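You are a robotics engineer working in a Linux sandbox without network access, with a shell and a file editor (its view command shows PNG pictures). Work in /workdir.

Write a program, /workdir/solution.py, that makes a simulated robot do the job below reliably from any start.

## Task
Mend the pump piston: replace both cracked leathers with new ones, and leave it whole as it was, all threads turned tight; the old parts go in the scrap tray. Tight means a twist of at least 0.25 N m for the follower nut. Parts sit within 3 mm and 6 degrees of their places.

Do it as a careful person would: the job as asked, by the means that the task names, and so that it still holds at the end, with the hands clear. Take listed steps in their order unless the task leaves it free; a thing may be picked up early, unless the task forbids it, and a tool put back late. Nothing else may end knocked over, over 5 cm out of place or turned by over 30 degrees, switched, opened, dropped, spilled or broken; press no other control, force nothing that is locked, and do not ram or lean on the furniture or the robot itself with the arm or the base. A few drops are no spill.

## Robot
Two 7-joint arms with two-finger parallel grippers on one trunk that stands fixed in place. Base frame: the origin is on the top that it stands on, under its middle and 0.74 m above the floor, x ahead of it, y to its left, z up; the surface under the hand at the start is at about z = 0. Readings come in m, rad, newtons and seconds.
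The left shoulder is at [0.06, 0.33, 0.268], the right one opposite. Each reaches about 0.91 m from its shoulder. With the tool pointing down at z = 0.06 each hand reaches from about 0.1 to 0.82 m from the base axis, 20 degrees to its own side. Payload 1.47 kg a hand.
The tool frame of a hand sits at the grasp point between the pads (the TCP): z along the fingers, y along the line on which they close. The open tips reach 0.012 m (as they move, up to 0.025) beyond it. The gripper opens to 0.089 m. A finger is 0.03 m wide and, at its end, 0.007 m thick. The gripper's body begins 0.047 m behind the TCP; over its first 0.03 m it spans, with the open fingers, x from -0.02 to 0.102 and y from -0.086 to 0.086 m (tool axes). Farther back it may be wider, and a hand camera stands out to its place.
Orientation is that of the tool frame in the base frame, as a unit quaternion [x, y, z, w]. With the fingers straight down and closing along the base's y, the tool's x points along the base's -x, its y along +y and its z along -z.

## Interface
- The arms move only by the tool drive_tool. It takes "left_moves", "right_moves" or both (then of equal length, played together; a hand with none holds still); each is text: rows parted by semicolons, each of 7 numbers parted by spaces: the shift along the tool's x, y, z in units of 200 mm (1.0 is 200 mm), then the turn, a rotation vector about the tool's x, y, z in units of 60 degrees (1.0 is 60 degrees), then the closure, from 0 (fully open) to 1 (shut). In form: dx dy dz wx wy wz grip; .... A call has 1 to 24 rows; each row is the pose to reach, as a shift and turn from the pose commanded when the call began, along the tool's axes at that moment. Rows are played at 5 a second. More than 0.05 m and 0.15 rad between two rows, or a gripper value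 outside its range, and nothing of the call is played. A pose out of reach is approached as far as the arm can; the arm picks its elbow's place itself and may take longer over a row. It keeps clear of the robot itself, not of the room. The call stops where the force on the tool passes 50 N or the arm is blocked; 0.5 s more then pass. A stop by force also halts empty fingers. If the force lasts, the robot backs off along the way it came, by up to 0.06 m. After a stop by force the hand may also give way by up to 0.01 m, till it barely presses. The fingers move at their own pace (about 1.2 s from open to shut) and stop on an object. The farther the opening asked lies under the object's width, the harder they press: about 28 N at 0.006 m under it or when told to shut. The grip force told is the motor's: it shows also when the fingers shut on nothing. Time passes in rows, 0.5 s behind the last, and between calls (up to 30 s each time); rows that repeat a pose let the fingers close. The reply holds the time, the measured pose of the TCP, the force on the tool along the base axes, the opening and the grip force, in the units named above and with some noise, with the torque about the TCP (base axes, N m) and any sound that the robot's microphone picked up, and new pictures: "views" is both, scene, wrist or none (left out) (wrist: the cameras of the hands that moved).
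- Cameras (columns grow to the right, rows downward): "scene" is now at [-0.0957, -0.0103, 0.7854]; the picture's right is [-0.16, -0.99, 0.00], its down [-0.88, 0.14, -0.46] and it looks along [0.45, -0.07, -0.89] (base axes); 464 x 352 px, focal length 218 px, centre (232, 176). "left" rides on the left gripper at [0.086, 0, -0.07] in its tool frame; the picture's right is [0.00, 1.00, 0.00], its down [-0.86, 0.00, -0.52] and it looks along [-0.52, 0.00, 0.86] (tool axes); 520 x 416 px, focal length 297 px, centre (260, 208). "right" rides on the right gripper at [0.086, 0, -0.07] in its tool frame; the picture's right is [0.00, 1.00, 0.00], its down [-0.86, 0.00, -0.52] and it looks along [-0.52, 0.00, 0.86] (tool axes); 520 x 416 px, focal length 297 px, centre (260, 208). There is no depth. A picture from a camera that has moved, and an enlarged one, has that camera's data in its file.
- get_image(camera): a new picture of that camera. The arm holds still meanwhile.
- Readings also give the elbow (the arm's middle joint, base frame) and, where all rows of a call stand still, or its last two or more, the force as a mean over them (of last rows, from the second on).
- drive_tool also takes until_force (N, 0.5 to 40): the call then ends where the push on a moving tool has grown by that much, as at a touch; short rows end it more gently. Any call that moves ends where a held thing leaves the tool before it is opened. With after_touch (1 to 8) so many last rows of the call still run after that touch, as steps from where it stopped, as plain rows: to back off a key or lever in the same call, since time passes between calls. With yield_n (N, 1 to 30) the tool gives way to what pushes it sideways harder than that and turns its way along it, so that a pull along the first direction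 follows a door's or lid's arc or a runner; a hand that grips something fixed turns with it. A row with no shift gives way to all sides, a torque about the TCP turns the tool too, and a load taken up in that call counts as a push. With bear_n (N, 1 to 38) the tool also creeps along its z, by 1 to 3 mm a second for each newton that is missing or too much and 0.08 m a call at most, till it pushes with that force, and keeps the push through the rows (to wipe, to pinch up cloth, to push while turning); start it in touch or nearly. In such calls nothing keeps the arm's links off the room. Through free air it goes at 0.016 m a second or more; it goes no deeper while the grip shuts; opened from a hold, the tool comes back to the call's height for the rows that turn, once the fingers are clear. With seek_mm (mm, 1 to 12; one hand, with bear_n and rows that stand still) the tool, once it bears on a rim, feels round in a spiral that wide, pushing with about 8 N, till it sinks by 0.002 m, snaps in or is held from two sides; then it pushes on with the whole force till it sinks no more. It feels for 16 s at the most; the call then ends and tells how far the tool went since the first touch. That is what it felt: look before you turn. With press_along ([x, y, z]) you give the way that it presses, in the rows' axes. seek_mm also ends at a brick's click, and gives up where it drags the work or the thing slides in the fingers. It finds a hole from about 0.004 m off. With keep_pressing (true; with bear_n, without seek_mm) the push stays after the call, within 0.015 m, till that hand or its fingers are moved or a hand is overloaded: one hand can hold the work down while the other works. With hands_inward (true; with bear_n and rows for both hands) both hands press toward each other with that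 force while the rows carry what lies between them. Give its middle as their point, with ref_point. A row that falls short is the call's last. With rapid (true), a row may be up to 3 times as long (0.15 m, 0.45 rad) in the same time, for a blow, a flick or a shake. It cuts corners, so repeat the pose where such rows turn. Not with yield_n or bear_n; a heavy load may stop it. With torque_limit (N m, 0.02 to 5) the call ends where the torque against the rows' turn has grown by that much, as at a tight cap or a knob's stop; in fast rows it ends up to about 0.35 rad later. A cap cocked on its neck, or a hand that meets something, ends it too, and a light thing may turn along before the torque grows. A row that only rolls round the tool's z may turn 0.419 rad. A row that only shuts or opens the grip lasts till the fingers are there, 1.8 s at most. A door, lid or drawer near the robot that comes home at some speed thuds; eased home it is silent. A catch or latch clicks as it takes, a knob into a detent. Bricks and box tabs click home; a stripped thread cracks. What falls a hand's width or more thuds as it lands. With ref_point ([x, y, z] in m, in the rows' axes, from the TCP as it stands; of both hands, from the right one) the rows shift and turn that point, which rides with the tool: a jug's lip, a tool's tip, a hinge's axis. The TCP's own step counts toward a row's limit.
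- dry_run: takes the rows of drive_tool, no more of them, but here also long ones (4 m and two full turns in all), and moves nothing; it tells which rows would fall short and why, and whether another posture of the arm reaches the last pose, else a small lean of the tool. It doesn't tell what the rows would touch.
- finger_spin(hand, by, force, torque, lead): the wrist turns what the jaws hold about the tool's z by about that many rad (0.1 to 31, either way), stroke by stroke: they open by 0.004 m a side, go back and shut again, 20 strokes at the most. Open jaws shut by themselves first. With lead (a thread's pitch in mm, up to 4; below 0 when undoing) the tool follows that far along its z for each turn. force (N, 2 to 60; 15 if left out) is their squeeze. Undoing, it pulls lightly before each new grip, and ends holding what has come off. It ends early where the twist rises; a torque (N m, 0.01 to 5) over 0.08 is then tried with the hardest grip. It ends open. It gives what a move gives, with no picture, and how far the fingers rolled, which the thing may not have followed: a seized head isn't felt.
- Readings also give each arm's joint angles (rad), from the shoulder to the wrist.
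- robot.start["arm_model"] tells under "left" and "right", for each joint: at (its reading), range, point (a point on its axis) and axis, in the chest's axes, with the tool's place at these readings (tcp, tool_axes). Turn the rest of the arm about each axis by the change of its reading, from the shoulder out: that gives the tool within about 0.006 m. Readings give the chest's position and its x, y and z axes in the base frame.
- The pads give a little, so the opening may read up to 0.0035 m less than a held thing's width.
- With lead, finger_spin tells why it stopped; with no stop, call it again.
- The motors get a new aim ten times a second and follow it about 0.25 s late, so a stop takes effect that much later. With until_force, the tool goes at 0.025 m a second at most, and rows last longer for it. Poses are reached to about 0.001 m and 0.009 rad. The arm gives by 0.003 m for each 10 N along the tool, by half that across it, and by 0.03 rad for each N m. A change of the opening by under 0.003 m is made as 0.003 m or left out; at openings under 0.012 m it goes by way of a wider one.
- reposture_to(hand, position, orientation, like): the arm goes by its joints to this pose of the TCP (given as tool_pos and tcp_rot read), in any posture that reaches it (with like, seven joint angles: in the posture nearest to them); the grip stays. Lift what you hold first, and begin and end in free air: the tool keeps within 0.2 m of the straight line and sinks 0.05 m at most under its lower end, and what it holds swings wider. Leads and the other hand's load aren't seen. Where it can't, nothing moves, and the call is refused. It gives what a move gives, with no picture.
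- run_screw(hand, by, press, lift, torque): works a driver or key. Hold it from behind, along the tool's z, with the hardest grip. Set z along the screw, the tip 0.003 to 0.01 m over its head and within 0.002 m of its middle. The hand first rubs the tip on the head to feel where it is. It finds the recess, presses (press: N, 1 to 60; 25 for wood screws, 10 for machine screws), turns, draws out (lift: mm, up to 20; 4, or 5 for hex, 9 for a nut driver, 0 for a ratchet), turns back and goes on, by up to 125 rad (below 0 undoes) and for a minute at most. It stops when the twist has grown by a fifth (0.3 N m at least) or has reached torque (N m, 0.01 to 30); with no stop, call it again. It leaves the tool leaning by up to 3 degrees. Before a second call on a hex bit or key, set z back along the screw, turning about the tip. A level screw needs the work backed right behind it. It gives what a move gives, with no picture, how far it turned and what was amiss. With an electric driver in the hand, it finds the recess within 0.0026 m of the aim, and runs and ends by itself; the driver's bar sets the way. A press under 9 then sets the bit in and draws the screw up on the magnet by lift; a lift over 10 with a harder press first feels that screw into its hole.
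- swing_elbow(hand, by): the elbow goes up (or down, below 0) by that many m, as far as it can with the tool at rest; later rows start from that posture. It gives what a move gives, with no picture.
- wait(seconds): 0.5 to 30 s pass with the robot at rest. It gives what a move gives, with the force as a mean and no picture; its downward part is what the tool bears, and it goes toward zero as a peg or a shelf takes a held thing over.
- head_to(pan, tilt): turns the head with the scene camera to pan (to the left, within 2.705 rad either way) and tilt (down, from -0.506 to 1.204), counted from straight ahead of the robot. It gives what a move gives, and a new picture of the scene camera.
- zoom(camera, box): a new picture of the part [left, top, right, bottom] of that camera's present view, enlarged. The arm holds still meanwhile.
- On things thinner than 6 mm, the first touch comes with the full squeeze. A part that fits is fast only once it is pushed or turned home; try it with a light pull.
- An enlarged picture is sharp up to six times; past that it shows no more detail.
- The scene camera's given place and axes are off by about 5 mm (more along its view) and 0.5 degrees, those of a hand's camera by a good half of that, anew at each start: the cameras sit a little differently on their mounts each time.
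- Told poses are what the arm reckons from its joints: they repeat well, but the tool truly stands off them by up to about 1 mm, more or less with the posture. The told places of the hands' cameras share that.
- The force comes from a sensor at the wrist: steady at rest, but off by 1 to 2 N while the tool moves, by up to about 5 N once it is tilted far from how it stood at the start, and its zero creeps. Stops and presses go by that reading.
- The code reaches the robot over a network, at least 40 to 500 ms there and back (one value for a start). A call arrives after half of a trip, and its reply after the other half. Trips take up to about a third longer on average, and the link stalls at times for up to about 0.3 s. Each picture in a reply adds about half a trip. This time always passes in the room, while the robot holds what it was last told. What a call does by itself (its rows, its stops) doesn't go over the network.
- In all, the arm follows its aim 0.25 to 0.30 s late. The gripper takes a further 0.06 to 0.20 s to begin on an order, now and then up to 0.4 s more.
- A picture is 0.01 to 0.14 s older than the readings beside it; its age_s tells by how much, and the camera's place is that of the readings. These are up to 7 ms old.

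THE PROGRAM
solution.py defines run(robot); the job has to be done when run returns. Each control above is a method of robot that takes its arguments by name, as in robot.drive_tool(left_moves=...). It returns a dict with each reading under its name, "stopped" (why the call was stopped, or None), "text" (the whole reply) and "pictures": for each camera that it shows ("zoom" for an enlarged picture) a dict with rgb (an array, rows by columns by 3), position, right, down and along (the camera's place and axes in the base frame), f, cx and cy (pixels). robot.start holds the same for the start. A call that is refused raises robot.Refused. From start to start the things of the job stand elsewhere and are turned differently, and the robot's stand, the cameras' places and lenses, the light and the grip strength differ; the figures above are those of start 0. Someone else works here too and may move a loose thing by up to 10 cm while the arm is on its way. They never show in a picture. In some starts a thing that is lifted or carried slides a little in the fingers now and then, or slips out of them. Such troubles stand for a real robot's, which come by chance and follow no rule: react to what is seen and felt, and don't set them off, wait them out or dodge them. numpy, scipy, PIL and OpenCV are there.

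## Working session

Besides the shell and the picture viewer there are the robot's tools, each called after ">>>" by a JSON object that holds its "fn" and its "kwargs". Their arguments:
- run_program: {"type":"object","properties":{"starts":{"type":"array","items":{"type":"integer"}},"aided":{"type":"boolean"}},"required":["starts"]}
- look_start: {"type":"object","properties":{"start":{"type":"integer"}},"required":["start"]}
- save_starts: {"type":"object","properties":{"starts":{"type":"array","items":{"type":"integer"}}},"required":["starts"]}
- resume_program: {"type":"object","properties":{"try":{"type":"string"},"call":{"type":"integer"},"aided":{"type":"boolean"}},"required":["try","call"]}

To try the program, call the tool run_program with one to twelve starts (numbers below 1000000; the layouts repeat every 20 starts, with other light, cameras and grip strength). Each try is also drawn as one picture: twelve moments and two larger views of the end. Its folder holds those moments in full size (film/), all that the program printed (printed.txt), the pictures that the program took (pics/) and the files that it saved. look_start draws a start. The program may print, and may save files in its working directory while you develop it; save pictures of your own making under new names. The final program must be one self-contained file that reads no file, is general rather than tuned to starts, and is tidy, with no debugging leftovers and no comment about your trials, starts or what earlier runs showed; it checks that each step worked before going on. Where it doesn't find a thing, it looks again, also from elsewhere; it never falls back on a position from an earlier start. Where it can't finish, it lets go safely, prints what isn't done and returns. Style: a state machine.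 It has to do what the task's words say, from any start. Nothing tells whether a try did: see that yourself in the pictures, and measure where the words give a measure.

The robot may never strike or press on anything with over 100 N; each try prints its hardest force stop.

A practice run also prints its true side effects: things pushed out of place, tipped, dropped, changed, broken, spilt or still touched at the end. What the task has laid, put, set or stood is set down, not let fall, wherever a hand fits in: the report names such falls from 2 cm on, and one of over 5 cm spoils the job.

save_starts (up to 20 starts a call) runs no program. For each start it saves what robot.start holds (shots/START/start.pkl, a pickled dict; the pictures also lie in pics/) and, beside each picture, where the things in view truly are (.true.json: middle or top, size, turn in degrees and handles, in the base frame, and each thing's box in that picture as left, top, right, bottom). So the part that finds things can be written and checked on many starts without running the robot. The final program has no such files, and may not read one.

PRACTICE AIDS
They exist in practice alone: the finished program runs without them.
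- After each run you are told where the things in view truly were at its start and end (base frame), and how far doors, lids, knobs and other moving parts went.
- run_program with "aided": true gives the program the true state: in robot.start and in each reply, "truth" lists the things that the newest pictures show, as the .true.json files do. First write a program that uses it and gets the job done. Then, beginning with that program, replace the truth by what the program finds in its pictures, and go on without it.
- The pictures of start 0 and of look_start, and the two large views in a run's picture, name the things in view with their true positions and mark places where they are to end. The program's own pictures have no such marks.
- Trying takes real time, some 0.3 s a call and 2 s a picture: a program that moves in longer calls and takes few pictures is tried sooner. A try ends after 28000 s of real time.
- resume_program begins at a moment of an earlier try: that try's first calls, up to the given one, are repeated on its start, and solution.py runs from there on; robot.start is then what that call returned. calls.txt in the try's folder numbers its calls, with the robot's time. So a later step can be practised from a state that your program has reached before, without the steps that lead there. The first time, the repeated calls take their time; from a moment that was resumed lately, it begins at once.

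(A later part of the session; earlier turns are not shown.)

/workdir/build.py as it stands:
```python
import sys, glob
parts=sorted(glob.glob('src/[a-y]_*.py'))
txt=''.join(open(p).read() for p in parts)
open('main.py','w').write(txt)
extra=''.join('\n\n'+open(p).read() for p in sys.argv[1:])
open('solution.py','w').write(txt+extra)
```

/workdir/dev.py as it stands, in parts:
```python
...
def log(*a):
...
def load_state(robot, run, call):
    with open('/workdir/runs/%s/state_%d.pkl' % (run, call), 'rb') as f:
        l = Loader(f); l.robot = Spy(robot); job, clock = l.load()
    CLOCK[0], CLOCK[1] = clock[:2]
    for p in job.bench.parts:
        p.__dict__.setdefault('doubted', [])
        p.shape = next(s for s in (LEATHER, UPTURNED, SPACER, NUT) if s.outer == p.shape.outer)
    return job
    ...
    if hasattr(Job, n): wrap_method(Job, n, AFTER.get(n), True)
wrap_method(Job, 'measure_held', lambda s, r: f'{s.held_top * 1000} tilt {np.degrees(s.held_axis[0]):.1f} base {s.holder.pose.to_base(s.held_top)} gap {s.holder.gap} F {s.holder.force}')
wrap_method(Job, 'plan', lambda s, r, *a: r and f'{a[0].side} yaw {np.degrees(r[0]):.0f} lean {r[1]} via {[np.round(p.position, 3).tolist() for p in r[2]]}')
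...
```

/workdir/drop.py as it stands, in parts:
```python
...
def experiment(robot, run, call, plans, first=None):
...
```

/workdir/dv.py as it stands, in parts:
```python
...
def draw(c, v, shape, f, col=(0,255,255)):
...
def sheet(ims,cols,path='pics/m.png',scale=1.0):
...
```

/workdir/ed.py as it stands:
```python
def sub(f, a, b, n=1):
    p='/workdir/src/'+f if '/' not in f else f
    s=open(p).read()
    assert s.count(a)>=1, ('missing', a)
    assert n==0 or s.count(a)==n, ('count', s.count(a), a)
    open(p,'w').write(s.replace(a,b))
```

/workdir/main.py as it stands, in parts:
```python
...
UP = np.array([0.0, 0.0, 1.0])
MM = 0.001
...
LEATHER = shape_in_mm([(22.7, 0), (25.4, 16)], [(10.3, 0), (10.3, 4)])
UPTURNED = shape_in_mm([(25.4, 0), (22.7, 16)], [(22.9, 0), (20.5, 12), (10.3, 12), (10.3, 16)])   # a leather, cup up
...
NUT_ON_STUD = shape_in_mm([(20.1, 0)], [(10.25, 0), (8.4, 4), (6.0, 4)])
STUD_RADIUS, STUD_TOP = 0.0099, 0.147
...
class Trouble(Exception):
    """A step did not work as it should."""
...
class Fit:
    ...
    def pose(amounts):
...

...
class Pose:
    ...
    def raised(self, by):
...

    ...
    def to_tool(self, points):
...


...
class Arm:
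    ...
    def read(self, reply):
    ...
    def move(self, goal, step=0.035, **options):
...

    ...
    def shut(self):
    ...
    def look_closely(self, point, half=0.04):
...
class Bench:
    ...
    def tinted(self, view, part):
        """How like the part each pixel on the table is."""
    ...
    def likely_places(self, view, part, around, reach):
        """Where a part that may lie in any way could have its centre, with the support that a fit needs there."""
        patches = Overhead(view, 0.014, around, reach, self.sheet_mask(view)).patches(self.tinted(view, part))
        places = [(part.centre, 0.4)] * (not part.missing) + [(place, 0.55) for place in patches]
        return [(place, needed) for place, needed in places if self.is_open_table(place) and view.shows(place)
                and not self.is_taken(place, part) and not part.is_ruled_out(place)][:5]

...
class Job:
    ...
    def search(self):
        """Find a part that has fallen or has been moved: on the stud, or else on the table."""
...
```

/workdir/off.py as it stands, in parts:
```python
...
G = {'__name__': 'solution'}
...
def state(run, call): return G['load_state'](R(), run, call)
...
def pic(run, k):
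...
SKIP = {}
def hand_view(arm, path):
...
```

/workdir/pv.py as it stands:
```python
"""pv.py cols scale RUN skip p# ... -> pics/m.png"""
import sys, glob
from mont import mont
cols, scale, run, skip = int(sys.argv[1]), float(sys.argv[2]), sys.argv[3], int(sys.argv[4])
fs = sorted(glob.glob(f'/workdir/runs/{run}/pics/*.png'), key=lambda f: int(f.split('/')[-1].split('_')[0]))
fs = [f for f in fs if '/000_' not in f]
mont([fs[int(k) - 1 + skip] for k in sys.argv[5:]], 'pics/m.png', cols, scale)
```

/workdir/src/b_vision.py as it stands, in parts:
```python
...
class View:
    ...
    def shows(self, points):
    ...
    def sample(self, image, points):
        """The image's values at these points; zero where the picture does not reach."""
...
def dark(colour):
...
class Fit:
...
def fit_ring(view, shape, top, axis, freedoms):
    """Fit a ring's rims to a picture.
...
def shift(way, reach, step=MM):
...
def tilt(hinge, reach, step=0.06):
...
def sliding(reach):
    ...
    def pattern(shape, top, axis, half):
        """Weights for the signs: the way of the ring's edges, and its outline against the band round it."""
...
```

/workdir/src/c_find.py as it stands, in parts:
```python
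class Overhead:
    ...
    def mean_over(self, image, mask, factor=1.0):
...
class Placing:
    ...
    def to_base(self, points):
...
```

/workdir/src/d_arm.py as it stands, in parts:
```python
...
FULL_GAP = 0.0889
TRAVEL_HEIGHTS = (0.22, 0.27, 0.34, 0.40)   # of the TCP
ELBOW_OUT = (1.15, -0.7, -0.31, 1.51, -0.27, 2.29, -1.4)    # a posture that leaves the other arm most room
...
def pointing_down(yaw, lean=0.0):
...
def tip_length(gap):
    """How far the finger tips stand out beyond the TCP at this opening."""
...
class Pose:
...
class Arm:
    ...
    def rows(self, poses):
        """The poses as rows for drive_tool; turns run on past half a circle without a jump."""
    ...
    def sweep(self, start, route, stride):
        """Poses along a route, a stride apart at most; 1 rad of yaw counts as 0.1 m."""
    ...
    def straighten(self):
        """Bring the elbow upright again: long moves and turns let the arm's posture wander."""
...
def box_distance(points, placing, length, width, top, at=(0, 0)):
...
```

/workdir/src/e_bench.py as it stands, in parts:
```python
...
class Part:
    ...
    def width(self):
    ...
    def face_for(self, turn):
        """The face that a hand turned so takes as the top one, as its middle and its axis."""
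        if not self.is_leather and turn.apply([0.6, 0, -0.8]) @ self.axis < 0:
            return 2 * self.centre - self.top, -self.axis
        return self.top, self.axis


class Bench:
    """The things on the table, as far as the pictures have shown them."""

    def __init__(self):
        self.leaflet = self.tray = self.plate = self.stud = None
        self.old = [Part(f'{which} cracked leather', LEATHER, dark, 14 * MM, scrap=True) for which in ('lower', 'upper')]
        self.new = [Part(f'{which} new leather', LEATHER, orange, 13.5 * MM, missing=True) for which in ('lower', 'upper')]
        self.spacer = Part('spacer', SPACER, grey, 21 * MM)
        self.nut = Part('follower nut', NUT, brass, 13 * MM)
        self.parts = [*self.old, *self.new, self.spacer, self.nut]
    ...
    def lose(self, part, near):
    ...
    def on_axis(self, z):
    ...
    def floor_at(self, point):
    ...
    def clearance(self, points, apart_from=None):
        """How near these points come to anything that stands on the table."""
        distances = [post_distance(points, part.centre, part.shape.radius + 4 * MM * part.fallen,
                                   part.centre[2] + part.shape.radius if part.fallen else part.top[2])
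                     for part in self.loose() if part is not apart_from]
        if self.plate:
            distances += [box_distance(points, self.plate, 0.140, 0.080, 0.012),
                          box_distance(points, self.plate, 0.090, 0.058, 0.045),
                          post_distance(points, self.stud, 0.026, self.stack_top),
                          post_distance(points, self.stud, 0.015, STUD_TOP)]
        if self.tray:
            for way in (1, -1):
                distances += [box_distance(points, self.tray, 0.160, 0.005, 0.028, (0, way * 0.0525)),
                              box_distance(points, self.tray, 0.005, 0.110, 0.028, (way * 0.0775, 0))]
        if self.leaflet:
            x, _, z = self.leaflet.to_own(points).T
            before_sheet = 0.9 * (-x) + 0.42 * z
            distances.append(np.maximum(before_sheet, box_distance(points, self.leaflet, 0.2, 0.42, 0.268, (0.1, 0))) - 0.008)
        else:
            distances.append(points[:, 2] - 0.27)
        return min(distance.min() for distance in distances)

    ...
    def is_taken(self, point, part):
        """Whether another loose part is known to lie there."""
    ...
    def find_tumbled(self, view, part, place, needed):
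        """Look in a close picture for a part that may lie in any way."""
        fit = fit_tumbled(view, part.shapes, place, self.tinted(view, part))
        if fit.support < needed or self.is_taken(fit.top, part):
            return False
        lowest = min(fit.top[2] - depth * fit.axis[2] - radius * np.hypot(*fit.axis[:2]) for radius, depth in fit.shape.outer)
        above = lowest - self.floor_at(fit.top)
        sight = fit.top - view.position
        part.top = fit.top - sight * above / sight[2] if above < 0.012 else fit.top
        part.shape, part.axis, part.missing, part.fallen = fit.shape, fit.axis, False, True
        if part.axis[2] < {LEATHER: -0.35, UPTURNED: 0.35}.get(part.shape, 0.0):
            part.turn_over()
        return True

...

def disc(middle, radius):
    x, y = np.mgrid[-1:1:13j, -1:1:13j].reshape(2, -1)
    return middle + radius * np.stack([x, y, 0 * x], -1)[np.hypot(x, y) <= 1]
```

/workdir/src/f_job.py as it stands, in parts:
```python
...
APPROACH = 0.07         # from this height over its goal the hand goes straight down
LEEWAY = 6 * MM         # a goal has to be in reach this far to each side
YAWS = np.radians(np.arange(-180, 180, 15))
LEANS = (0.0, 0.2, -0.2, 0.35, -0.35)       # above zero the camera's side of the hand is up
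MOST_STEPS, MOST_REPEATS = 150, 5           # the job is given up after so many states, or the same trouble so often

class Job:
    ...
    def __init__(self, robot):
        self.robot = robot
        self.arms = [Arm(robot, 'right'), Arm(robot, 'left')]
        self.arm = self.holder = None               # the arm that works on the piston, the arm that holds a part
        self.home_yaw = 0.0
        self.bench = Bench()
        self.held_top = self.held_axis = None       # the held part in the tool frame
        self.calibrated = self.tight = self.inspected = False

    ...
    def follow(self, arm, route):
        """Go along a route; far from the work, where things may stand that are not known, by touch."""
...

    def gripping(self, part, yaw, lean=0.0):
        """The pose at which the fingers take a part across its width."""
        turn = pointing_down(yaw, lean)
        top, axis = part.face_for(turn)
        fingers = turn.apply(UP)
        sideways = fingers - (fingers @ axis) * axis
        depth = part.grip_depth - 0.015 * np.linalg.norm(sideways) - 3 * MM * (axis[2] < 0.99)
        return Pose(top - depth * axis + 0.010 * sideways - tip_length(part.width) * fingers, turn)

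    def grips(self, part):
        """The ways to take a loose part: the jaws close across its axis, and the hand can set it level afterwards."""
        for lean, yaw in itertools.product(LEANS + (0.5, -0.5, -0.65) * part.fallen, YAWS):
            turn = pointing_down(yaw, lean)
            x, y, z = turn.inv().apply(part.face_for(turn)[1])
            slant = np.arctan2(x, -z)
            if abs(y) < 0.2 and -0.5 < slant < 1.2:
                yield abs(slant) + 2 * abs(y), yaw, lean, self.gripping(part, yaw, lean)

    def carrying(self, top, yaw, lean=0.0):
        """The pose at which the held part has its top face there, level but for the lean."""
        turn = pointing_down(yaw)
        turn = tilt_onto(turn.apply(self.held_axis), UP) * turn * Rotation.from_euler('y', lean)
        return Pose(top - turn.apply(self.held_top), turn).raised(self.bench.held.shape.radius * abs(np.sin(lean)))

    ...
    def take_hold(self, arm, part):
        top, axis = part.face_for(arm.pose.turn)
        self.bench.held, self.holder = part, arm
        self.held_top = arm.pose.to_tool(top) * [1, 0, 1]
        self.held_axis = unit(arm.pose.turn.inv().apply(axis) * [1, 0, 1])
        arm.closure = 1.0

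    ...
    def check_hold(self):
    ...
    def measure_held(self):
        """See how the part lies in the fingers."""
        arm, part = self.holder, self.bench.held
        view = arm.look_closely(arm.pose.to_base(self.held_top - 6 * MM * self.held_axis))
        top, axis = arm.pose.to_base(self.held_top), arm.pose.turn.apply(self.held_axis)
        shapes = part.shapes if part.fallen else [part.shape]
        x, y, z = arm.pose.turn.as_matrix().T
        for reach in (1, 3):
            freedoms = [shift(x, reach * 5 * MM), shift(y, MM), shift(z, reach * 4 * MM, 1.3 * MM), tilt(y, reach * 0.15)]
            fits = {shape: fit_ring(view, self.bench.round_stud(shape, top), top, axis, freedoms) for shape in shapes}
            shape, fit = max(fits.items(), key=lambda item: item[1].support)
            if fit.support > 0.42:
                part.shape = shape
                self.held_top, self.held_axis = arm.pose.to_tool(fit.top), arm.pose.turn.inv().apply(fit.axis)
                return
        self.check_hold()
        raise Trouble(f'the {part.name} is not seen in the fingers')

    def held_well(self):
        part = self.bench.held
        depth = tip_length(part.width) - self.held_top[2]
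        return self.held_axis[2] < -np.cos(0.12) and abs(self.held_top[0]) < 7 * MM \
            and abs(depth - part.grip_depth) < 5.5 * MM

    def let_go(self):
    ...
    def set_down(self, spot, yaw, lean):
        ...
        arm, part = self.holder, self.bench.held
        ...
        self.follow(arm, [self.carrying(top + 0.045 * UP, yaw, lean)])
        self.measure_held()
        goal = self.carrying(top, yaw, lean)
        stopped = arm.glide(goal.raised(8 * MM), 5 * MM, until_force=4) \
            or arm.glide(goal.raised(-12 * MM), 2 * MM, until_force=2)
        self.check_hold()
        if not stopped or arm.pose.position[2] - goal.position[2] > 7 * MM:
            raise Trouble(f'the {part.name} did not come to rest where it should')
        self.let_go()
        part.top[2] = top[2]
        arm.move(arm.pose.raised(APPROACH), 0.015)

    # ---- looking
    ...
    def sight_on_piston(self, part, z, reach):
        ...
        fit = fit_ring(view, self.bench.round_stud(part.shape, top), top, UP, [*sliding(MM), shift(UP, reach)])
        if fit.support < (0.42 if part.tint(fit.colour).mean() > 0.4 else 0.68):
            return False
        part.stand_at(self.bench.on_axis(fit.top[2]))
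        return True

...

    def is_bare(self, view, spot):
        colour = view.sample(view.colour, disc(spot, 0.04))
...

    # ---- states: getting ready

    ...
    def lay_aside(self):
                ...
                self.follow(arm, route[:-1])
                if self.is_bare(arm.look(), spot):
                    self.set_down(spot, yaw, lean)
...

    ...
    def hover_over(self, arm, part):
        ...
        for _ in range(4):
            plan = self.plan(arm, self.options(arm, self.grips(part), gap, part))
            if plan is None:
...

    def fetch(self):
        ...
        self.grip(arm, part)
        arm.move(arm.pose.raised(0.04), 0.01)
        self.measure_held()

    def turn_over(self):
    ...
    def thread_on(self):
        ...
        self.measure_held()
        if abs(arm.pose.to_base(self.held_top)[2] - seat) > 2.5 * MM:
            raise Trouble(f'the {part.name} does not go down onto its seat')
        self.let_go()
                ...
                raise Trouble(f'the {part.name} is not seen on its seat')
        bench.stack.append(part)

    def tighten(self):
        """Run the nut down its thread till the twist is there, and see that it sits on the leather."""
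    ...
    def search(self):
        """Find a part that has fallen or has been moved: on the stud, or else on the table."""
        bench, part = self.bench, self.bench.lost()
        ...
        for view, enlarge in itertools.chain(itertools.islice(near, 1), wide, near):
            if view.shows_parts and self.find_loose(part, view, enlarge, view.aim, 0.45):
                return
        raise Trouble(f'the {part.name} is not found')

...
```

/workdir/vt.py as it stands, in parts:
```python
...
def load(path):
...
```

```bash
cd /workdir && python3 - <<'E'
from ed import sub
sub('e_bench.py','[(part.centre, 0.4)]','[(part.centre, 0.45)]')
E
python3 build.py && cat > lint.py <<'E'
import ast,re,collections
src=open('main.py').read(); t=ast.parse(src)
words=collections.Counter(re.findall(r'[A-Za-z_]\w*',src))
for n in ast.walk(t):
    if isinstance(n,(ast.FunctionDef,ast.ClassDef)) and words[n.name]<2 and not n.name.startswith('__'): print('unused def',n.name)
    if isinstance(n,(ast.Import,ast.ImportFrom)):
        for a in n.names:
            if words[(a.asname or a.name)]<2: print('unused import',a.name)
    if isinstance(n,ast.Assign):
        for x in ast.walk(n.targets[0]):
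            if isinstance(x,ast.Name) and words[x.id]<2: print('unused name',x.id)
            if isinstance(x,ast.Attribute) and words[x.attr]<2: print('unused attr',x.attr)
    if isinstance(n,ast.FunctionDef):
        st={x.id for x in ast.walk(n) if isinstance(x,ast.Name) and isinstance(x.ctx,ast.Store)}|{a.arg for a in n.args.args}
        ld={x.id for x in ast.walk(n) if isinstance(x,ast.Name) and isinstance(x.ctx,ast.Load)}
        for v in st-ld-{'_'}: print('unused local',n.name,v)
for i,l in enumerate(src.split('\n'),1):
    if len(l)>120: print(i,len(l),l.strip())
print(len(src.split('\n')),'lines')
E
python3 lint.py
```

```text
unused local gripping self
unused local is_bare self
334 121 cells, twice = np.clip(np.rint(points), 0, 2 * half).astype(np.int32), 2 * np.arctan2(*(onward - points).T[::-1])
356 126 fits.append(replace(fit, support=0.5 * fit.support + (pattern(shape, fit.top, fit.axis, 60) * signs).sum() / 1.5))
374 121 return cv2.filter2D((image * self.shown).astype(np.float32), -1, (mask * factor / mask.sum()).astype(np.float32))
394 126 roundness += self.mean_over(edges[..., 0], rim, np.cos(twice)) + self.mean_over(edges[..., 1], rim, np.sin(twice))
434 121 contrast = view.sample(image, places + turn.apply(inside)) - view.sample(image, places + turn.apply(outside))
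611 121 return 'every row is in reach' in self.robot.dry_run(**self.rows(self.sweep(self.pose, route, 0.18)))['text']
736 128 points += itertools.product(*(np.linspace(low, high, 2 + int((high - low) / 0.022)) for low, high in (xs, (-y, y), zs)))
810 121 self.old = [Part(f'{which} cracked leather', LEATHER, dark, 14 * MM, scrap=True) for which in ('lower', 'upper')]
811 123 self.new = [Part(f'{which} new leather', LEATHER, orange, 13.5 * MM, missing=True) for which in ('lower', 'upper')]
883 126 distances.append(np.maximum(before_sheet, box_distance(points, self.leaflet, 0.2, 0.42, 0.268, (0.1, 0))) - 0.008)
895 122 column = np.concatenate([disc(self.on_axis(z), 0.026) for z in (0.045, self.stack_top)] + [disc(self.stud, 0.01)])
906 121 floor = found.to_base([(x, y, 0.02) for x in np.linspace(-0.07, 0.07, 9) for y in np.linspace(-0.045, 0.045, 7)])
963 126 lowest = min(fit.top[2] - depth * fit.axis[2] - radius * np.hypot(*fit.axis[:2]) for radius, depth in fit.shape.outer)
1181 122 freedoms = [shift(x, reach * 5 * MM), shift(y, MM), shift(z, reach * 4 * MM, 1.3 * MM), tilt(y, reach * 0.15)]
1330 123 fit = fit_ring(view, NUT_ON_STUD, nut, UP, [*sliding(0.012 if sightings else 0.02), shift(UP, 6 * MM, 2 * MM)])
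1340 122 return np.concatenate([(np.array(seen) - top).ravel() / (0.25 * MM), error[:3] / (4 * MM), error[3:] / 0.006])
1428 130 spot = max(slots, key=lambda slot: bench.clearance(slot[None] + 0.04 * UP) - 0.01 * np.linalg.norm(slot - bench.stud))
1493 122 offering = Pose(np.array([0.30, 0.02 * giver.outward, 0.42]), pointing_down(giver.outward * np.pi / 2, np.pi / 2))
1633 lines
```

```bash
cd /workdir && python3 - <<'E'
from ed import sub
sub('b_vision.py','''        cells, twice = np.clip(np.rint(points), 0, 2 * half).astype(np.int32), 2 * np.arctan2(*(onward - points).T[::-1])
''','''        cells = np.clip(np.rint(points), 0, 2 * half).astype(np.int32)
        twice = 2 * np.arctan2(*(onward - points).T[::-1])
''')
sub('b_vision.py','''            fits.append(replace(fit, support=0.5 * fit.support + (pattern(shape, fit.top, fit.axis, 60) * signs).sum() / 1.5))
''','''            standing_out = (pattern(shape, fit.top, fit.axis, 60) * signs).sum() / 1.5
            fits.append(replace(fit, support=0.5 * fit.support + standing_out))
''')
sub('c_find.py','''        return cv2.filter2D((image * self.shown).astype(np.float32), -1, (mask * factor / mask.sum()).astype(np.float32))
''','''        weights = mask * factor / mask.sum()
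        return cv2.filter2D((image * self.shown).astype(np.float32), -1, weights.astype(np.float32))
''')
sub('c_find.py','''            roundness += self.mean_over(edges[..., 0], rim, np.cos(twice)) + self.mean_over(edges[..., 1], rim, np.sin(twice))
''','''            roundness += self.mean_over(edges[..., 0], rim, np.cos(twice))
            roundness += self.mean_over(edges[..., 1], rim, np.sin(twice))
''')
sub('c_find.py','''            contrast = view.sample(image, places + turn.apply(inside)) - view.sample(image, places + turn.apply(outside))
            scores = (contrast * view.shows(places + turn.apply(outside))).mean(1)
''','''            within, without = places + turn.apply(inside), places + turn.apply(outside)
            scores = ((view.sample(image, within) - view.sample(image, without)) * view.shows(without)).mean(1)
''')
sub('d_arm.py','''        try:
            return 'every row is in reach' in self.robot.dry_run(**self.rows(self.sweep(self.pose, route, 0.18)))['text']
''','''        rows = self.rows(self.sweep(self.pose, route, 0.18))
        try:
            return 'every row is in reach' in self.robot.dry_run(**rows)['text']
''')
sub('d_arm.py','''        points += itertools.product(*(np.linspace(low, high, 2 + int((high - low) / 0.022)) for low, high in (xs, (-y, y), zs)))
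''','''        points += itertools.product(*(np.linspace(low, high, 2 + int((high - low) / 0.022))
                                      for low, high in (xs, (-y, y), zs)))
''')
sub('e_bench.py','''        self.old = [Part(f'{which} cracked leather', LEATHER, dark, 14 * MM, scrap=True) for which in ('lower', 'upper')]
        self.new = [Part(f'{which} new leather', LEATHER, orange, 13.5 * MM, missing=True) for which in ('lower', 'upper')]
''','''        both = ('lower', 'upper')
        self.old = [Part(f'{which} cracked leather', LEATHER, dark, 14 * MM, scrap=True) for which in both]
        self.new = [Part(f'{which} new leather', LEATHER, orange, 13.5 * MM, missing=True) for which in both]
''')
sub('e_bench.py','''            before_sheet = 0.9 * (-x) + 0.42 * z
            distances.append(np.maximum(before_sheet, box_distance(points, self.leaflet, 0.2, 0.42, 0.268, (0.1, 0))) - 0.008)
''','''            before_sheet = 0.42 * z - 0.9 * x
            from_stand = box_distance(points, self.leaflet, 0.2, 0.42, 0.268, (0.1, 0))
            distances.append(np.maximum(before_sheet, from_stand) - 0.008)
''')
sub('e_bench.py','''        column = np.concatenate([disc(self.on_axis(z), 0.026) for z in (0.045, self.stack_top)] + [disc(self.stud, 0.01)])
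''','''        column = [*disc(self.on_axis(0.045), 0.026), *disc(self.on_axis(self.stack_top), 0.026), *disc(self.stud, 0.01)]
''')
sub('e_bench.py','''        floor = found.to_base([(x, y, 0.02) for x in np.linspace(-0.07, 0.07, 9) for y in np.linspace(-0.045, 0.045, 7)])
''','''        floor = found.to_base(np.mgrid[-0.07:0.07:9j, -0.045:0.045:7j, 0.02:0.02:1j].reshape(3, -1).T)
''')
sub('e_bench.py','''        lowest = min(fit.top[2] - depth * fit.axis[2] - radius * np.hypot(*fit.axis[:2]) for radius, depth in fit.shape.outer)
        above = lowest - self.floor_at(fit.top)
''','''        hang = max(depth * fit.axis[2] + radius * np.hypot(*fit.axis[:2]) for radius, depth in fit.shape.outer)
        above = fit.top[2] - hang - self.floor_at(fit.top)
''')
sub('f_job.py','''            freedoms = [shift(x, reach * 5 * MM), shift(y, MM), shift(z, reach * 4 * MM, 1.3 * MM), tilt(y, reach * 0.15)]
''','''            freedoms = [shift(x, reach * 5 * MM), shift(y, MM), shift(z, reach * 4 * MM, 1.3 * MM),
                        tilt(y, reach * 0.15)]
''')
sub('f_job.py','''            fit = fit_ring(view, NUT_ON_STUD, nut, UP, [*sliding(0.012 if sightings else 0.02), shift(UP, 6 * MM, 2 * MM)])
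''','''            freedoms = [*sliding(0.012 if sightings else 0.02), shift(UP, 6 * MM, 2 * MM)]
            fit = fit_ring(view, NUT_ON_STUD, nut, UP, freedoms)
''')
sub('f_job.py','''            return np.concatenate([(np.array(seen) - top).ravel() / (0.25 * MM), error[:3] / (4 * MM), error[3:] / 0.006])
''','''            return np.array([*(seen - top).ravel() / (0.25 * MM), *error[:3] / (4 * MM), *error[3:] / 0.006])
''')
sub('f_job.py','''            spot = max(slots, key=lambda slot: bench.clearance(slot[None] + 0.04 * UP) - 0.01 * np.linalg.norm(slot - bench.stud))
''','''            spot = max(slots, key=lambda slot: bench.clearance(slot[None] + 0.04 * UP)
                       - 0.01 * np.linalg.norm(slot - bench.stud))
''')
sub('f_job.py','''        offering = Pose(np.array([0.30, 0.02 * giver.outward, 0.42]), pointing_down(giver.outward * np.pi / 2, np.pi / 2))
        giver.straighten()
        self.follow(giver, [offering])
''','''        level = pointing_down(giver.outward * np.pi / 2, np.pi / 2)
        giver.straighten()
        self.follow(giver, [Pose(np.array([0.30, 0.02 * giver.outward, 0.42]), level)])
''')
# gripping belongs to the part, is_bare to the picture helpers
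s=open('src/f_job.py').read()
a=s.index('    def gripping(self'); b=s.index('    def grips(self')
s=s[:a]+s[b:]
a=s.index('    def is_bare(self'); b=s.index('    # ---- states: getting ready')
s=s[:a]+s[b:]
s=s.replace('self.gripping(part, ','part.gripping(').replace('self.is_bare(','is_bare(')
open('src/f_job.py','w').write(s)
sub('e_bench.py','''        return self.top, self.axis

''','''        return self.top, self.axis

    def gripping(self, yaw, lean=0.0):
        """The pose at which the fingers take it across its width."""
        turn = pointing_down(yaw, lean)
        top, axis = self.face_for(turn)
        fingers = turn.apply(UP)
        sideways = fingers - (fingers @ axis) * axis
        depth = self.grip_depth - 0.015 * np.linalg.norm(sideways) - 3 * MM * (axis[2] < 0.99)
        return Pose(top - depth * axis + 0.010 * sideways - tip_length(self.width) * fingers, turn)

''')
sub('e_bench.py','''def disc(middle''','''def is_bare(view, spot):
    colour = view.sample(view.colour, disc(spot, 0.04))
    return np.mean(np.abs(colour[:, 1:]).max(1) > 0.13) < 0.04 and np.mean(dark(colour)) < 0.3


def disc(middle''')
E
python3 build.py && python3 lint.py; grep -n "gripping" src/f_job.py
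```

```text
unused local grips self
1645 lines
138:                yield abs(slant) + 2 * abs(y), yaw, lean, part.gripping(yaw, lean)
357:        goal = part.gripping(self.home_yaw)
485:            arm.move(part.gripping(*grip).raised(height), **gently if part.fallen or not height else {})
488:        arm.settle(part.gripping(*grip), 0.6 * MM)
```

```bash
cd /workdir && python3 - <<'E'
from ed import sub
s=open('src/f_job.py').read()
a=s.index('    def grips(self'); b=s.index('    def carrying(self')
s=s[:a]+s[b:]
s=s.replace('self.grips(part)','part.grips()')
open('src/f_job.py','w').write(s)
sub('f_job.py','''YAWS = np.radians(np.arange(-180, 180, 15))
LEANS = (0.0, 0.2, -0.2, 0.35, -0.35)       # above zero the camera's side of the hand is up
''','')
sub('d_arm.py','''TRAVEL_HEIGHTS =''','''YAWS = np.radians(np.arange(-180, 180, 15))
LEANS = (0.0, 0.2, -0.2, 0.35, -0.35)       # above zero the camera's side of the hand is up
TRAVEL_HEIGHTS =''')
sub('e_bench.py',''' - tip_length(self.width) * fingers, turn)

''',''' - tip_length(self.width) * fingers, turn)

    def grips(self):
        """The ways to take it: the jaws close across its axis, and the hand can set it level afterwards."""
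        for lean, yaw in itertools.product(LEANS + (0.5, -0.5, -0.65) * self.fallen, YAWS):
            turn = pointing_down(yaw, lean)
            x, y, z = turn.inv().apply(self.face_for(turn)[1])
            slant = np.arctan2(x, -z)
            if abs(y) < 0.2 and -0.5 < slant < 1.2:
                yield abs(slant) + 2 * abs(y), yaw, lean, self.gripping(yaw, lean)

''')
sub('f_job.py','''        """Find a part that has fallen or has been moved: on the stud, or else on the table."""''',
'''        """Find a part that has fallen or has been moved: on the stud, where it is set on anew, or on the table."""''')
sub('f_job.py','''                bench.stack.append(part)
                return
        near, wide''','''                bench.stack.append(part)
                return None if part is bench.nut else self.pull_off
        near, wide''')
sub('f_job.py','''view.aim, 0.45):
                return
''','''view.aim, 0.45):
                return None
''')
E
cat > x1.py <<'E'
def run(robot):
    experiment(robot, '026_start18', 145, {('thread_on', 'lower new leather'): [('plate', 0, 0, 0.175, 0)], ('thread_on', 'spacer'): [('plate', 0, 0, 0.186, 0)],
       ('thread_on', 'upper new leather'): [('plate', 0.002, 0, 0.175, 0)], ('thread_on', 'follower nut'): [('plate', 0, 0.001, 0.175, 0)]})
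E
python3 build.py dev.py drop.py x1.py; python3 lint.py
```

```text
1645 lines
```

>>> {"fn": "resume_program", "kwargs": {"try": "026_start18", "call": 145}}

```text
start 18: the program ran to its end; ended at 526 s after 131 calls; force stops 0; side effects: none; picture: runs/037_start18/film.png
truly, at the start (base frame, m): new leather middle [0.107, 0.033, 0.008], turned -26.0 degrees; new leather middle [0.312, 0.0, 0.008], turned -159.0 degrees; follower nut middle [0.28, -0.21, 0.143], turned -90.0 degrees; cracked leather middle [0.28, -0.21, 0.096], turned -90.0 degrees; cracked leather middle [0.28, -0.21, 0.127], turned -90.0 degrees; scrap tray top [0.29, -0.46, 0.004], turned -93.0 degrees; leaflet middle [0.472, -0.266, 0.133], turned -89.0 degrees; scrap tray middle [0.29, -0.46, 0.014], turned -93.0 degrees
truly, at the end (base frame, m): spacer ring middle [0.279, -0.21, 0.118], turned -90.0 degrees; new leather middle [0.3, -0.347, 0.008], turned -49.0 degrees; new leather middle [0.28, -0.21, 0.096], turned -163.0 degrees; follower nut middle [0.2, -0.072, 0.008], turned 75.0 degrees; cracked leather middle [0.29, -0.494, 0.012], turned -88.0 degrees; cracked leather middle [0.296, -0.421, 0.012], turned -87.0 degrees; scrap tray top [0.29, -0.46, 0.004], turned -93.0 degrees
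thread_on: dropped on purpose 0 lower new leather
thread_on: dropped on purpose 0 spacer
thread_on: dropped on purpose 0 upper new leather
pull_off: the upper new leather is not seen in the fingers
thread_on: the upper new leather is not seen in the fingers
thread_on: the upper new leather is not seen in the fingers
Not done: the upper new leather is not on the piston; the follower nut is not on the piston; the nut is not turned tight.
```

```bash
cd /workdir && grep -v "dry:\|reposture" runs/037_start18/log.txt | sed -E 's/ via \[\[.*//; s/  +/ /g' | cut -c1-170 | tail -32
```

```text
 454.4 #226 p14 sight_on_piston True [ 0.2802 -0.2099 0.13 ]
 454.4 #226 p14 STATE fetch upper new leather [-0.2 -1. 0.6 2.7 0.5 1.3 -1.6]
 454.4 #227 p14 plan right yaw -90 lean 0.0
 460.2 #231 p15 fit s0.87 d [-4.63 1.16 0. ] col [-0.31 0.38 0.3 ]
 460.2 #231 p15 find_level upper new leather True [0.1069 0.0318 0.016 ]
 462.4 #233 p16 fit s0.85 d [0. 0.88 0. ] col [-0.45 0.41 0.36]
 462.4 #233 p16 find_level upper new leather True [0.1069 0.0327 0.016 ]
 466.4 #235 p17 fit s0.86 d [-0.46 0.05 0. ] col [-0.69 0.38 0.34]
 466.4 #235 p17 find_level upper new leather True [0.1064 0.0327 0.016 ]
 470.3 #238 p18 fit s0.81 d [0.03 0.08 0.06] col [-0.7 0.37 0.33]
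 470.3 #238 p18 measure_held [-0.2186 0.0304 10.035 ] tilt 0.2 base [0.1064 0.0323 0.056 ] gap 0.0508 F [-0.1 -0.1 0.3]
 470.3 #238 p18 DROP upper new leather plate 0.002 0 0.175 0 [ 0.2802 -0.2119 0.175 ]
 480.5 #244 p18 STATE recover upper new leather [-0.2 -1. 0.6 2.8 0.5 1.3 -1.6]
 485.8 #247 p18 STATE search upper new leather [-0.2 -1. 0.6 2.7 0.5 1.4 -1.5]
 486.9 #250 p19 fit s0.44 d [ 0.64 -1.8 -6.89] col [-0.35 -0. -0.02]
 486.9 #250 p19 sight_on_piston True [ 0.2802 -0.2099 0.1281]
 486.9 #250 p19 STATE pull_off follower nut [-0.2 -1. 0.6 2.7 0.5 1.3 -1.5]
 500.5 #260 p20 fit s0.16 d [ 0.55 -0.57 3.67] col [-0.63 0. 0.13]
 500.5 #260 p20 fit s0.21 d [ 0.94 -2.65 -3.46] col [-0.74 -0.07 0.11]
 500.5 #260 p20 TROUBLE the upper new leather is not seen in the fingers ['pull_off', 'lift_off', 'measure_held']
 500.5 #260 p20 STATE recover upper new leather [-0.3 -1. 0.6 2.7 0.5 1.4 -1.5]
 502.8 #261 p20 STATE thread_on upper new leather [-0.3 -1. 0.6 2.7 0.5 1.4 -1.5]
 503.9 #264 p21 fit s0.17 d [-0.3 0.75 4.31] col [-0.4 0. 0.01]
 503.9 #264 p21 fit s0.25 d [-0.2 -5.53 2.31] col [-0.74 0.22 0.18]
 503.9 #264 p21 TROUBLE the upper new leather is not seen in the fingers ['thread_on', 'measure_held']
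 503.9 #264 p21 STATE recover upper new leather [-0.2 -1. 0.7 2.8 0.5 1.3 -1.5]
 508.2 #266 p21 STATE thread_on upper new leather [-0.3 -1. 0.6 2.7 0.5 1.4 -1.5]
 509.7 #269 p22 fit s0.18 d [-0.29 -0.4 3.91] col [-0.38 -0. 0.06]
 509.7 #269 p22 fit s0.26 d [ 0.07 -4.06 2.86] col [-0.78 0.16 0.22]
 509.7 #269 p22 TROUBLE the upper new leather is not seen in the fingers ['thread_on', 'measure_held']
 513.0 #270 p22 drive_tool stopped in row 8 (right hand): TOUCH
 525.6 #276 p22 END
```

```bash
cd /workdir && python3 pv.py 3 0.8 037_start18 1 19 20 22
```

```text
(no output)
```

View /workdir/pics/m.png

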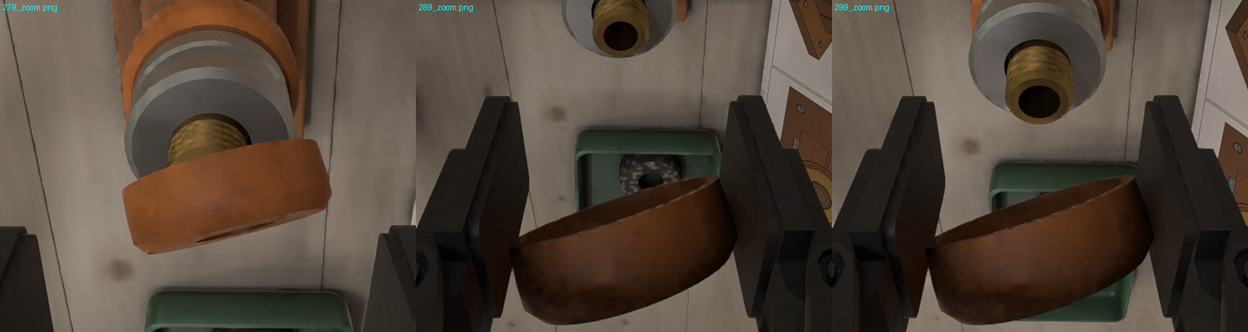

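```bash
cd /workdir && python3 - <<'E'
import glob,re
for f in sorted(glob.glob('runs/*/log.txt')):
    L=open(f).read().split('\n'); st=''; held=None; n=0
    for i,l in enumerate(L):
        if 'STATE' in l: st=' '.join(l.split('STATE ')[1].split('[')[0].split())
        if 'DROP' in l: st='(drop trip) '+' '.join(l.split('DROP')[1].split()[:3])
        if 'measure_held' in l: held=l
        if 'left the tool' in l and 'TROUBLE' not in l or 'has left the fingers' in l:
            t=float(l.split()[0]); print(f[5:-8],st,'|',' '.join(l.split()[3:])[:70],'| dt since measure %.1f'%(t-float(held.split()[0])) if held else '')
E
ls runs/*/printed.txt | wc -l; grep -l "left the" runs/*/printed.txt | tr '\n' ' '
```

```text
018_start3 thread_on spacer | drive_tool stopped in row 4 (right hand): the held thing left the tool | dt since measure 20.1
026_start17 thread_on follower nut | drive_tool heard: thud | stopped in row 5 (right hand): the held thing | dt since measure 4.5
026_start17 fetch follower nut | drive_tool stopped in row 4 (right hand): the held thing left the tool | dt since measure 42.7
026_start6 lay_aside follower nut | drive_tool heard: thud | stopped in row 16 (right hand): the held thin | dt since measure 5.0
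028_start17 lay_aside lower new leather | drive_tool heard: thud | stopped in row 9 (right hand): the held thing | dt since measure 5.7
029_start17 recover lower new leather | drive_tool stopped in row 1 (left hand): the held thing left the tool | dt since measure 2.6
029_start17 lay_aside lower new leather | TROUBLE the lower new leather has left the fingers ['lay_aside', 'foll | dt since measure 12.7
030_start17 (drop trip) spacer plate 0.0 | drive_tool stopped in row 5 (right hand): the held thing left the tool 
032_start17 thread_on lower new leather | drive_tool heard: thud | stopped in row 7 (right hand): the held thing | dt since measure 2.7
033_start17 (drop trip) spacer plate 0.15 | drive_tool stopped in row 5 (right hand): the held thing left the tool 
034_start17 (drop trip) spacer plate 0.15 | drive_tool stopped in row 5 (right hand): the held thing left the tool 
034_start17 (drop trip) spacer plate 0.15 | drive_tool heard: thud | stopped in row 7 (right hand): the held thing | dt since measure 5.1
034_start17 thread_on follower nut | drive_tool heard: thud | stopped in row 7 (right hand): the held thing | dt since measure 2.7
72
runs/018_start3/printed.txt runs/026_start17/printed.txt runs/026_start6/printed.txt runs/028_start17/printed.txt runs/029_start17/printed.txt runs/030_start17/printed.txt runs/032_start17/printed.txt runs/033_start17/printed.txt runs/034_start17/printed.txt 
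```

```bash
cd /workdir && cat > t18.py <<'E'
from off import *
import re, glob, dv
sc={}
for f in sorted(glob.glob('runs/02[1-9]*/log.txt')+glob.glob('runs/03*/log.txt')):
    st='';last=None
    for l in open(f):
        if 'STATE' in l: st=' '.join(l.split('STATE ')[1].split('[')[0].split())
        m=re.search(r'fit s([\d.]+)',l)
        if m: last=float(m.group(1))
        if 'sight_on_piston' in l: sc.setdefault((st,l.split()[4]),[]).append(last)
for k,v in sc.items(): print(k,len(v),min(v),np.median(v),max(v))
ims=[]
def test(run,k,call,part,gap=0.06,show=False):
    job=state(run,call); b=job.bench; arm=job.arm; arm.gap=gap
    part=part(b)
    v=hand_view(arm,pic(run,k)); v.colour-=arm.table_colour
    perch=b.on_axis(STUD_TOP)
    f=G['_tumbled'](v,part.shapes,perch,b.tinted(v,part))
    print(run,k,part.name,'%.2f'%f.support,'tint %.2f'%part.tint(f.colour).mean(),(f.top-perch).round(3),f.axis.round(2),'UP'*(f.shape is UPTURNED))
    if show: ims.append(dv.draw(load(pic(run,k)),v,f.shape,f))
SKIP['037_start18']=1
test('037_start18',19,247,lambda b:b.new[1],show=True)
for run in ('026_start17','026_start18','026_start6','026_start16'):
    L=open(f'runs/{run}/log.txt').read().split('\n')
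    for i,l in enumerate(L):
        if 'sight_on_piston True' in l and 'STATE fetch' in L[i+1]:
            test(run,int(l.split()[2][1:]),int(l.split()[1][1:]),lambda b:b.mended[len(b.stack)],show=run=='026_start17')
dv.sheet(ims,4,scale=0.6)
E
python3 build.py dev.py; python3 t18.py
```

```text
('unscrew', 'True') 34 0.79 0.825 0.87
('thread_on lower new leather', 'True') 20 0.57 0.72 0.78
('thread_on spacer', 'True') 22 0.6 0.69 0.74
('thread_on upper new leather', 'True') 21 0.55 0.71 0.78
('tighten', 'True') 43 0.7 0.82 0.86
('unscrew', 'False') 1 0.78 0.78 0.78
('search', 'True') 1 0.75 0.75 0.75
('search follower nut', 'False') 1 0.12 0.12 0.12
('search lower new leather', 'False') 9 0.18 0.24 0.33
('search spacer', 'False') 2 0.07 0.07500000000000001 0.08
('search', 'False') 1 0.12 0.12 0.12
('search lower new leather', 'True') 1 0.7 0.7 0.7
('search spacer', 'True') 1 0.7 0.7 0.7
('search upper new leather', 'True') 1 0.44 0.44 0.44
037_start18 19 upper new leather 0.78 tint 0.71 [ 0.005 -0.01   0.005] [ 0.21 -0.75  0.62] 
026_start17 34 spacer 0.27 tint 0.05 [-0.002  0.017 -0.003] [0.68 0.54 0.5 ] 
026_start17 41 upper new leather 0.57 tint 0.00 [ 0.009 -0.023  0.01 ] [-0.04 -0.72  0.7 ] 
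026_start17 49 follower nut 0.53 tint 0.01 [ 0.002 -0.021  0.012] [-0.04 -0.72  0.7 ] 
026_start18 31 spacer 0.35 tint 0.10 [0.003 0.02  0.002] [0.14 0.42 0.9 ] 
026_start18 38 upper new leather 0.56 tint 0.00 [ 0.007 -0.02   0.014] [-0.04 -0.72  0.69] 
026_start18 45 follower nut 0.51 tint 0.02 [ 0.016 -0.02   0.014] [-0.04 -0.75  0.67] 
026_start6 36 spacer 0.32 tint 0.01 [0.001 0.02  0.002] [-0.64  0.52  0.56] 
026_start6 46 upper new leather 0.46 tint 0.43 [-0.014  0.016 -0.006] [ 0.14  0.85 -0.5 ] UP
026_start6 60 follower nut 0.52 tint 0.11 [0.002 0.011 0.007] [ 0.   -0.04  1.  ] 
026_start16 37 spacer 0.37 tint 0.10 [0.002 0.02  0.002] [0.16 0.3  0.94] 
026_start16 44 upper new leather 0.60 tint 0.00 [ 0.009 -0.024  0.009] [-0.04 -0.72  0.69] 
026_start16 52 follower nut 0.58 tint 0.00 [ 0.005 -0.023  0.009] [-0.07 -0.72  0.69] 
```

View /workdir/pics/m.png

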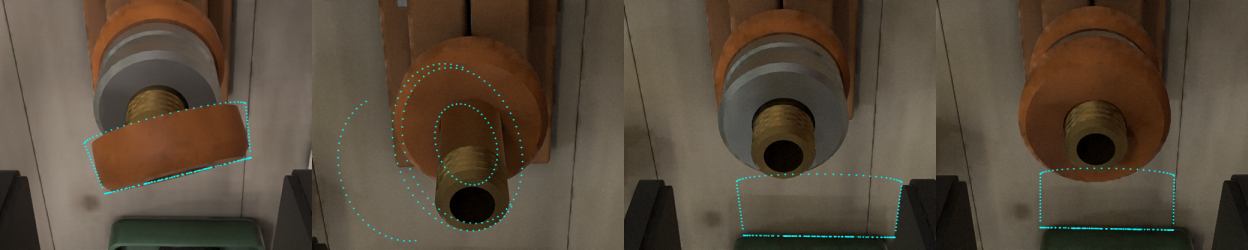

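```bash
cd /workdir && cat > t19.py <<'E'
from off import *
import re,glob
out={}
for f in sorted(glob.glob('runs/02[6-9]*/log.txt')+glob.glob('runs/03*/log.txt')):
    name='';last=None
    for l in open(f):
        m=re.search(r'DROP ([a-z ]+?) (plate|tray)',l) or re.search(r'STATE (?:fetch|thread_on|lay_aside|scrap) ([a-z ]+?) \[',l)
        if m: name=m.group(1)
        m=re.search(r'tumbled s([\d.]+).*col \[(.*?)\]',l)
        if m: last=(float(m.group(1)),np.array(m.group(2).split(),float))
        if 'find_tumbled True' in l and last:
            tint=dark if 'cracked' in name else orange if 'leather' in name else brass if 'nut' in name else grey
            out.setdefault(tint.__name__+' up'*('UPTURNED' in l),[]).append((round(float(tint(last[1])),2),last[0],f[5:8],last[1]))
for k,v in out.items(): print(k,len(v),sorted(v,key=lambda e:e[0])[:4])
E
python3 t19.py
```

```text
brass 16 [(1.0, 0.79, '026', array([-0.57,  0.21,  0.64])), (1.0, 0.92, '026', array([0.34, 0.12, 0.57])), (1.0, 0.9, '026', array([0.12, 0.14, 0.59])), (1.0, 0.86, '026', array([-0.38,  0.18,  0.63]))]
orange 13 [(1.0, 0.92, '027', array([-0.31,  0.39,  0.34])), (1.0, 0.89, '027', array([-0.11,  0.39,  0.35])), (1.0, 0.85, '027', array([-0.35,  0.41,  0.38])), (1.0, 0.77, '027', array([-1.21,  0.25,  0.19]))]
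orange up 18 [(1.0, 0.73, '028', array([-0.78,  0.41,  0.37])), (1.0, 0.75, '028', array([-0.65,  0.4 ,  0.37])), (1.0, 0.75, '028', array([-0.66,  0.4 ,  0.39])), (1.0, 0.82, '028', array([-0.61,  0.39,  0.28]))]
grey 32 [(0.6, 0.64, '030', array([-0.48,  0.01,  0.06])), (1.0, 0.61, '029', array([ 0.22, -0.04, -0.04])), (1.0, 0.64, '029', array([ 0.4 , -0.01, -0.07])), (1.0, 0.88, '030', array([-0.22, -0.04, -0.05]))]
dark 9 [(0.0, 0.65, '031', array([-0.16, -0.01, -0.05])), (-0.0, 0.9, '031', array([-0.3 , -0.01, -0.04])), (0.4, 0.64, '031', array([-0.42, -0.02, -0.06])), (0.5, 0.97, '031', array([-0.45,  0.  , -0.03]))]
dark up 4 [(0.9, 0.78, '032', array([-1.68,  0.05,  0.03])), (0.9, 0.88, '032', array([-1.72,  0.04,  0.03])), (1.0, 0.94, '032', array([-1.12,  0.02, -0.01])), (1.0, 0.87, '032', array([-1.93,  0.05,  0.01]))]
```

```bash
cd /workdir && python3 - <<'E'
from ed import sub
sub('e_bench.py','''        if fit.support < needed or self.is_taken(fit.top, part):
''','''        if not is_sure(fit, part.tint, needed) or self.is_taken(fit.top, part):
''')
sub('e_bench.py','''def is_bare(''','''def is_sure(fit, tint, needed):
    """Whether a fit has the support needed; more is needed where glare or shade hides the colour."""
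    return fit.support > needed + 0.15 * (tint(fit.colour).mean() < 0.4)


def is_bare(''')
sub('f_job.py','''        if fit.support < (0.42 if part.tint(fit.colour).mean() > 0.4 else 0.68):
''','''        if not is_sure(fit, part.tint, 0.47):
''')
sub('f_job.py','''                return None if part is bench.nut else self.pull_off
''','''                return None if part is bench.nut else self.pull_off
            if bench.find_tumbled(self.arm.look_closely(bench.stud, 0.05), part, bench.stud, 0.55):
                return None
''')
sub('f_job.py','''        """Find a part that has fallen or has been moved: on the stud, where it is set on anew, or on the table."""''',
'''        """Find a part that has fallen or has been moved: round the stud, perched on its top, or on the table."""''')
sub('f_job.py','''        self.calibrated = self.tight''','''        self.crooked = False                        # it cannot be made out how that part lies
        self.calibrated = self.tight''')
sub('f_job.py','''            if fit.support > 0.42:
                part.shape = shape
                self.held_top, self.held_axis = arm.pose.to_tool(fit.top), arm.pose.turn.inv().apply(fit.axis)
                return
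        self.check_hold()
        raise Trouble(f'the {part.name} is not seen in the fingers')
''','''            self.crooked = fit.support < 0.42
            if not self.crooked:
                part.shape = shape
                self.held_top, self.held_axis = arm.pose.to_tool(fit.top), arm.pose.turn.inv().apply(fit.axis)
                return
        arm.shut()
        self.check_hold()
''')
sub('f_job.py','''        return self.held_axis[2] < -np.cos(0.12) and''','''        return not self.crooked and self.held_axis[2] < -np.cos(0.12) and''')
sub('f_job.py','''        if not stopped or arm.pose.position[2] - goal.position[2] > 7 * MM:
            raise Trouble(f'the {part.name} did not come to rest where it should')
        self.let_go()
        part.top[2] = top[2]
        arm.move(arm.pose.raised(APPROACH), 0.015)
''','''        if not stopped or arm.pose.position[2] - goal.position[2] > (0.03 if self.crooked else 7 * MM):
            raise Trouble(f'the {part.name} did not come to rest where it should')
        self.let_go()
        if self.crooked:
            self.bench.lose(part, spot)
            raise Trouble(f'the {part.name} lay crooked in the fingers and has to be taken anew')
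        part.top[2] = top[2]
        arm.move(arm.pose.raised(APPROACH), 0.015)
''')
sub('f_job.py','''        if abs(arm.pose.to_base(self.held_top)[2] - seat) > 2.5 * MM:
''','''        if self.crooked or abs(arm.pose.to_base(self.held_top)[2] - seat) > 2.5 * MM:
''')
sub('f_job.py','''        self.measure_held()
        part.top, part.axis = giver''','''        self.measure_held()
        if self.crooked:
            return
        part.top, part.axis = giver''')
sub('f_job.py','''        arm.move(arm.pose.raised(0.04), 0.01)
        self.measure_held()
''','''        arm.move(arm.pose.raised(0.04), 0.01, **{'until_force': 15} if part.fallen else {})
        self.measure_held()
''')
sub('f_job.py','''        self.bench.held, self.holder = part, arm
''','''        self.bench.held, self.holder, self.crooked = part, arm, False
''')
s=open('dev.py').read()
s=s.replace("    for p in job.bench.parts:\n","    job.__dict__.setdefault('crooked', False)\n    for a in job.arms: a.lens.fingers = []\n    for p in job.bench.parts:\n")
s=s.replace("lambda s, r: f'{s.held_top * 1000} tilt","lambda s, r: 'CROOKED' if s.crooked else f'{s.held_top * 1000} tilt")
open('dev.py','w').write(s)
E
cat > x1.py <<'E'
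def run(robot):
    experiment(robot, '037_start18', 238, {('thread_on', 'upper new leather'): [('plate', 0.002, 0, 0.175, 0), ('plate', 0.0, 0.004, 0.175, 0), ('plate', -0.003, -0.003, 0.175, 0)], ('thread_on', 'follower nut'): [('plate', 0, 0.002, 0.175, 0)]})
E
python3 build.py dev.py drop.py x1.py; python3 lint.py
```

```text
1659 lines
```

>>> {"fn": "resume_program", "kwargs": {"try": "037_start18", "call": 238}}

```text
start 18: the program crashed; ended at 471 s after 0 calls; force stops 0; side effects: piston leather0 is still touched; picture: runs/038_start18/film.png
truly, at the start (base frame, m): new leather middle [0.107, 0.033, 0.008], turned -26.0 degrees; new leather middle [0.312, 0.0, 0.008], turned -159.0 degrees; follower nut middle [0.28, -0.21, 0.143], turned -90.0 degrees; cracked leather middle [0.28, -0.21, 0.096], turned -90.0 degrees; cracked leather middle [0.28, -0.21, 0.127], turned -90.0 degrees; scrap tray top [0.29, -0.46, 0.004], turned -93.0 degrees; leaflet middle [0.472, -0.266, 0.133], turned -89.0 degrees; scrap tray middle [0.29, -0.46, 0.014], turned -93.0 degrees
truly, at the end (base frame, m): spacer ring middle [0.28, -0.21, 0.118], turned -90.0 degrees; new leather middle [0.107, 0.032, 0.048], turned -26.0 degrees; new leather middle [0.281, -0.21, 0.096], turned -163.0 degrees; follower nut middle [0.2, -0.072, 0.008], turned 75.0 degrees; cracked leather middle [0.29, -0.493, 0.012], turned -88.0 degrees; cracked leather middle [0.296, -0.421, 0.012], turned -87.0 degrees; scrap tray top [0.29, -0.46, 0.004], turned -93.0 degrees; narrow hoop middle [0.285, 0.425, 0.007], turned -90.0 degrees
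Traceback (most recent call last):
  File "solution.py", line 1787, in run
    experiment(robot, '037_start18', 238, {('thread_on', 'upper new leather'): [('plate', 0.002, 0, 0.175, 0), ('plate', 0.0, 0.004, 0.175, 0), ('plate', -0.003, -0.003, 0.175, 0)], ('thread_on', 'follower nut'): [('plate', 0, 0.002, 0.175, 0)]})
    ~~~~~~~~~~^^^^^^^^^^^^^^^^^^^^^^^^^^^^^^^^^^^^^^^^^^^^^^^^^^^^^^^^^^^^^^^^^^^^^^^^^^^^^^^^^^^^^^^^^^^^^^^^^^^^^^^^^^^^^^^^^^^^^^^^^^^^^^^^^^^^^^^^^^^^^^^^^^^^^^^^^^^^^^^^^^^^^^^^^^^^^^^^^^^^^^^^^^^^^^^^^^^^^^^^^^^^^^^^^^^^^^^^^^^^^^^^^^^^^^^^
  File "solution.py", line 1773, in experiment
    job = load_state(robot, run, call)
  File "solution.py", line 1694, in load_state
    with open('/workdir/runs/%s/state_%d.pkl' % (run, call), 'rb') as f:
         ~~~~^^^^^^^^^^^^^^^^^^^^^^^^^^^^^^^^^^^^^^^^^^^^^^^^^^^^^
FileNotFoundError: [Errno 2] No such file or directory: '/workdir/runs/037_start18/state_238.pkl'
```

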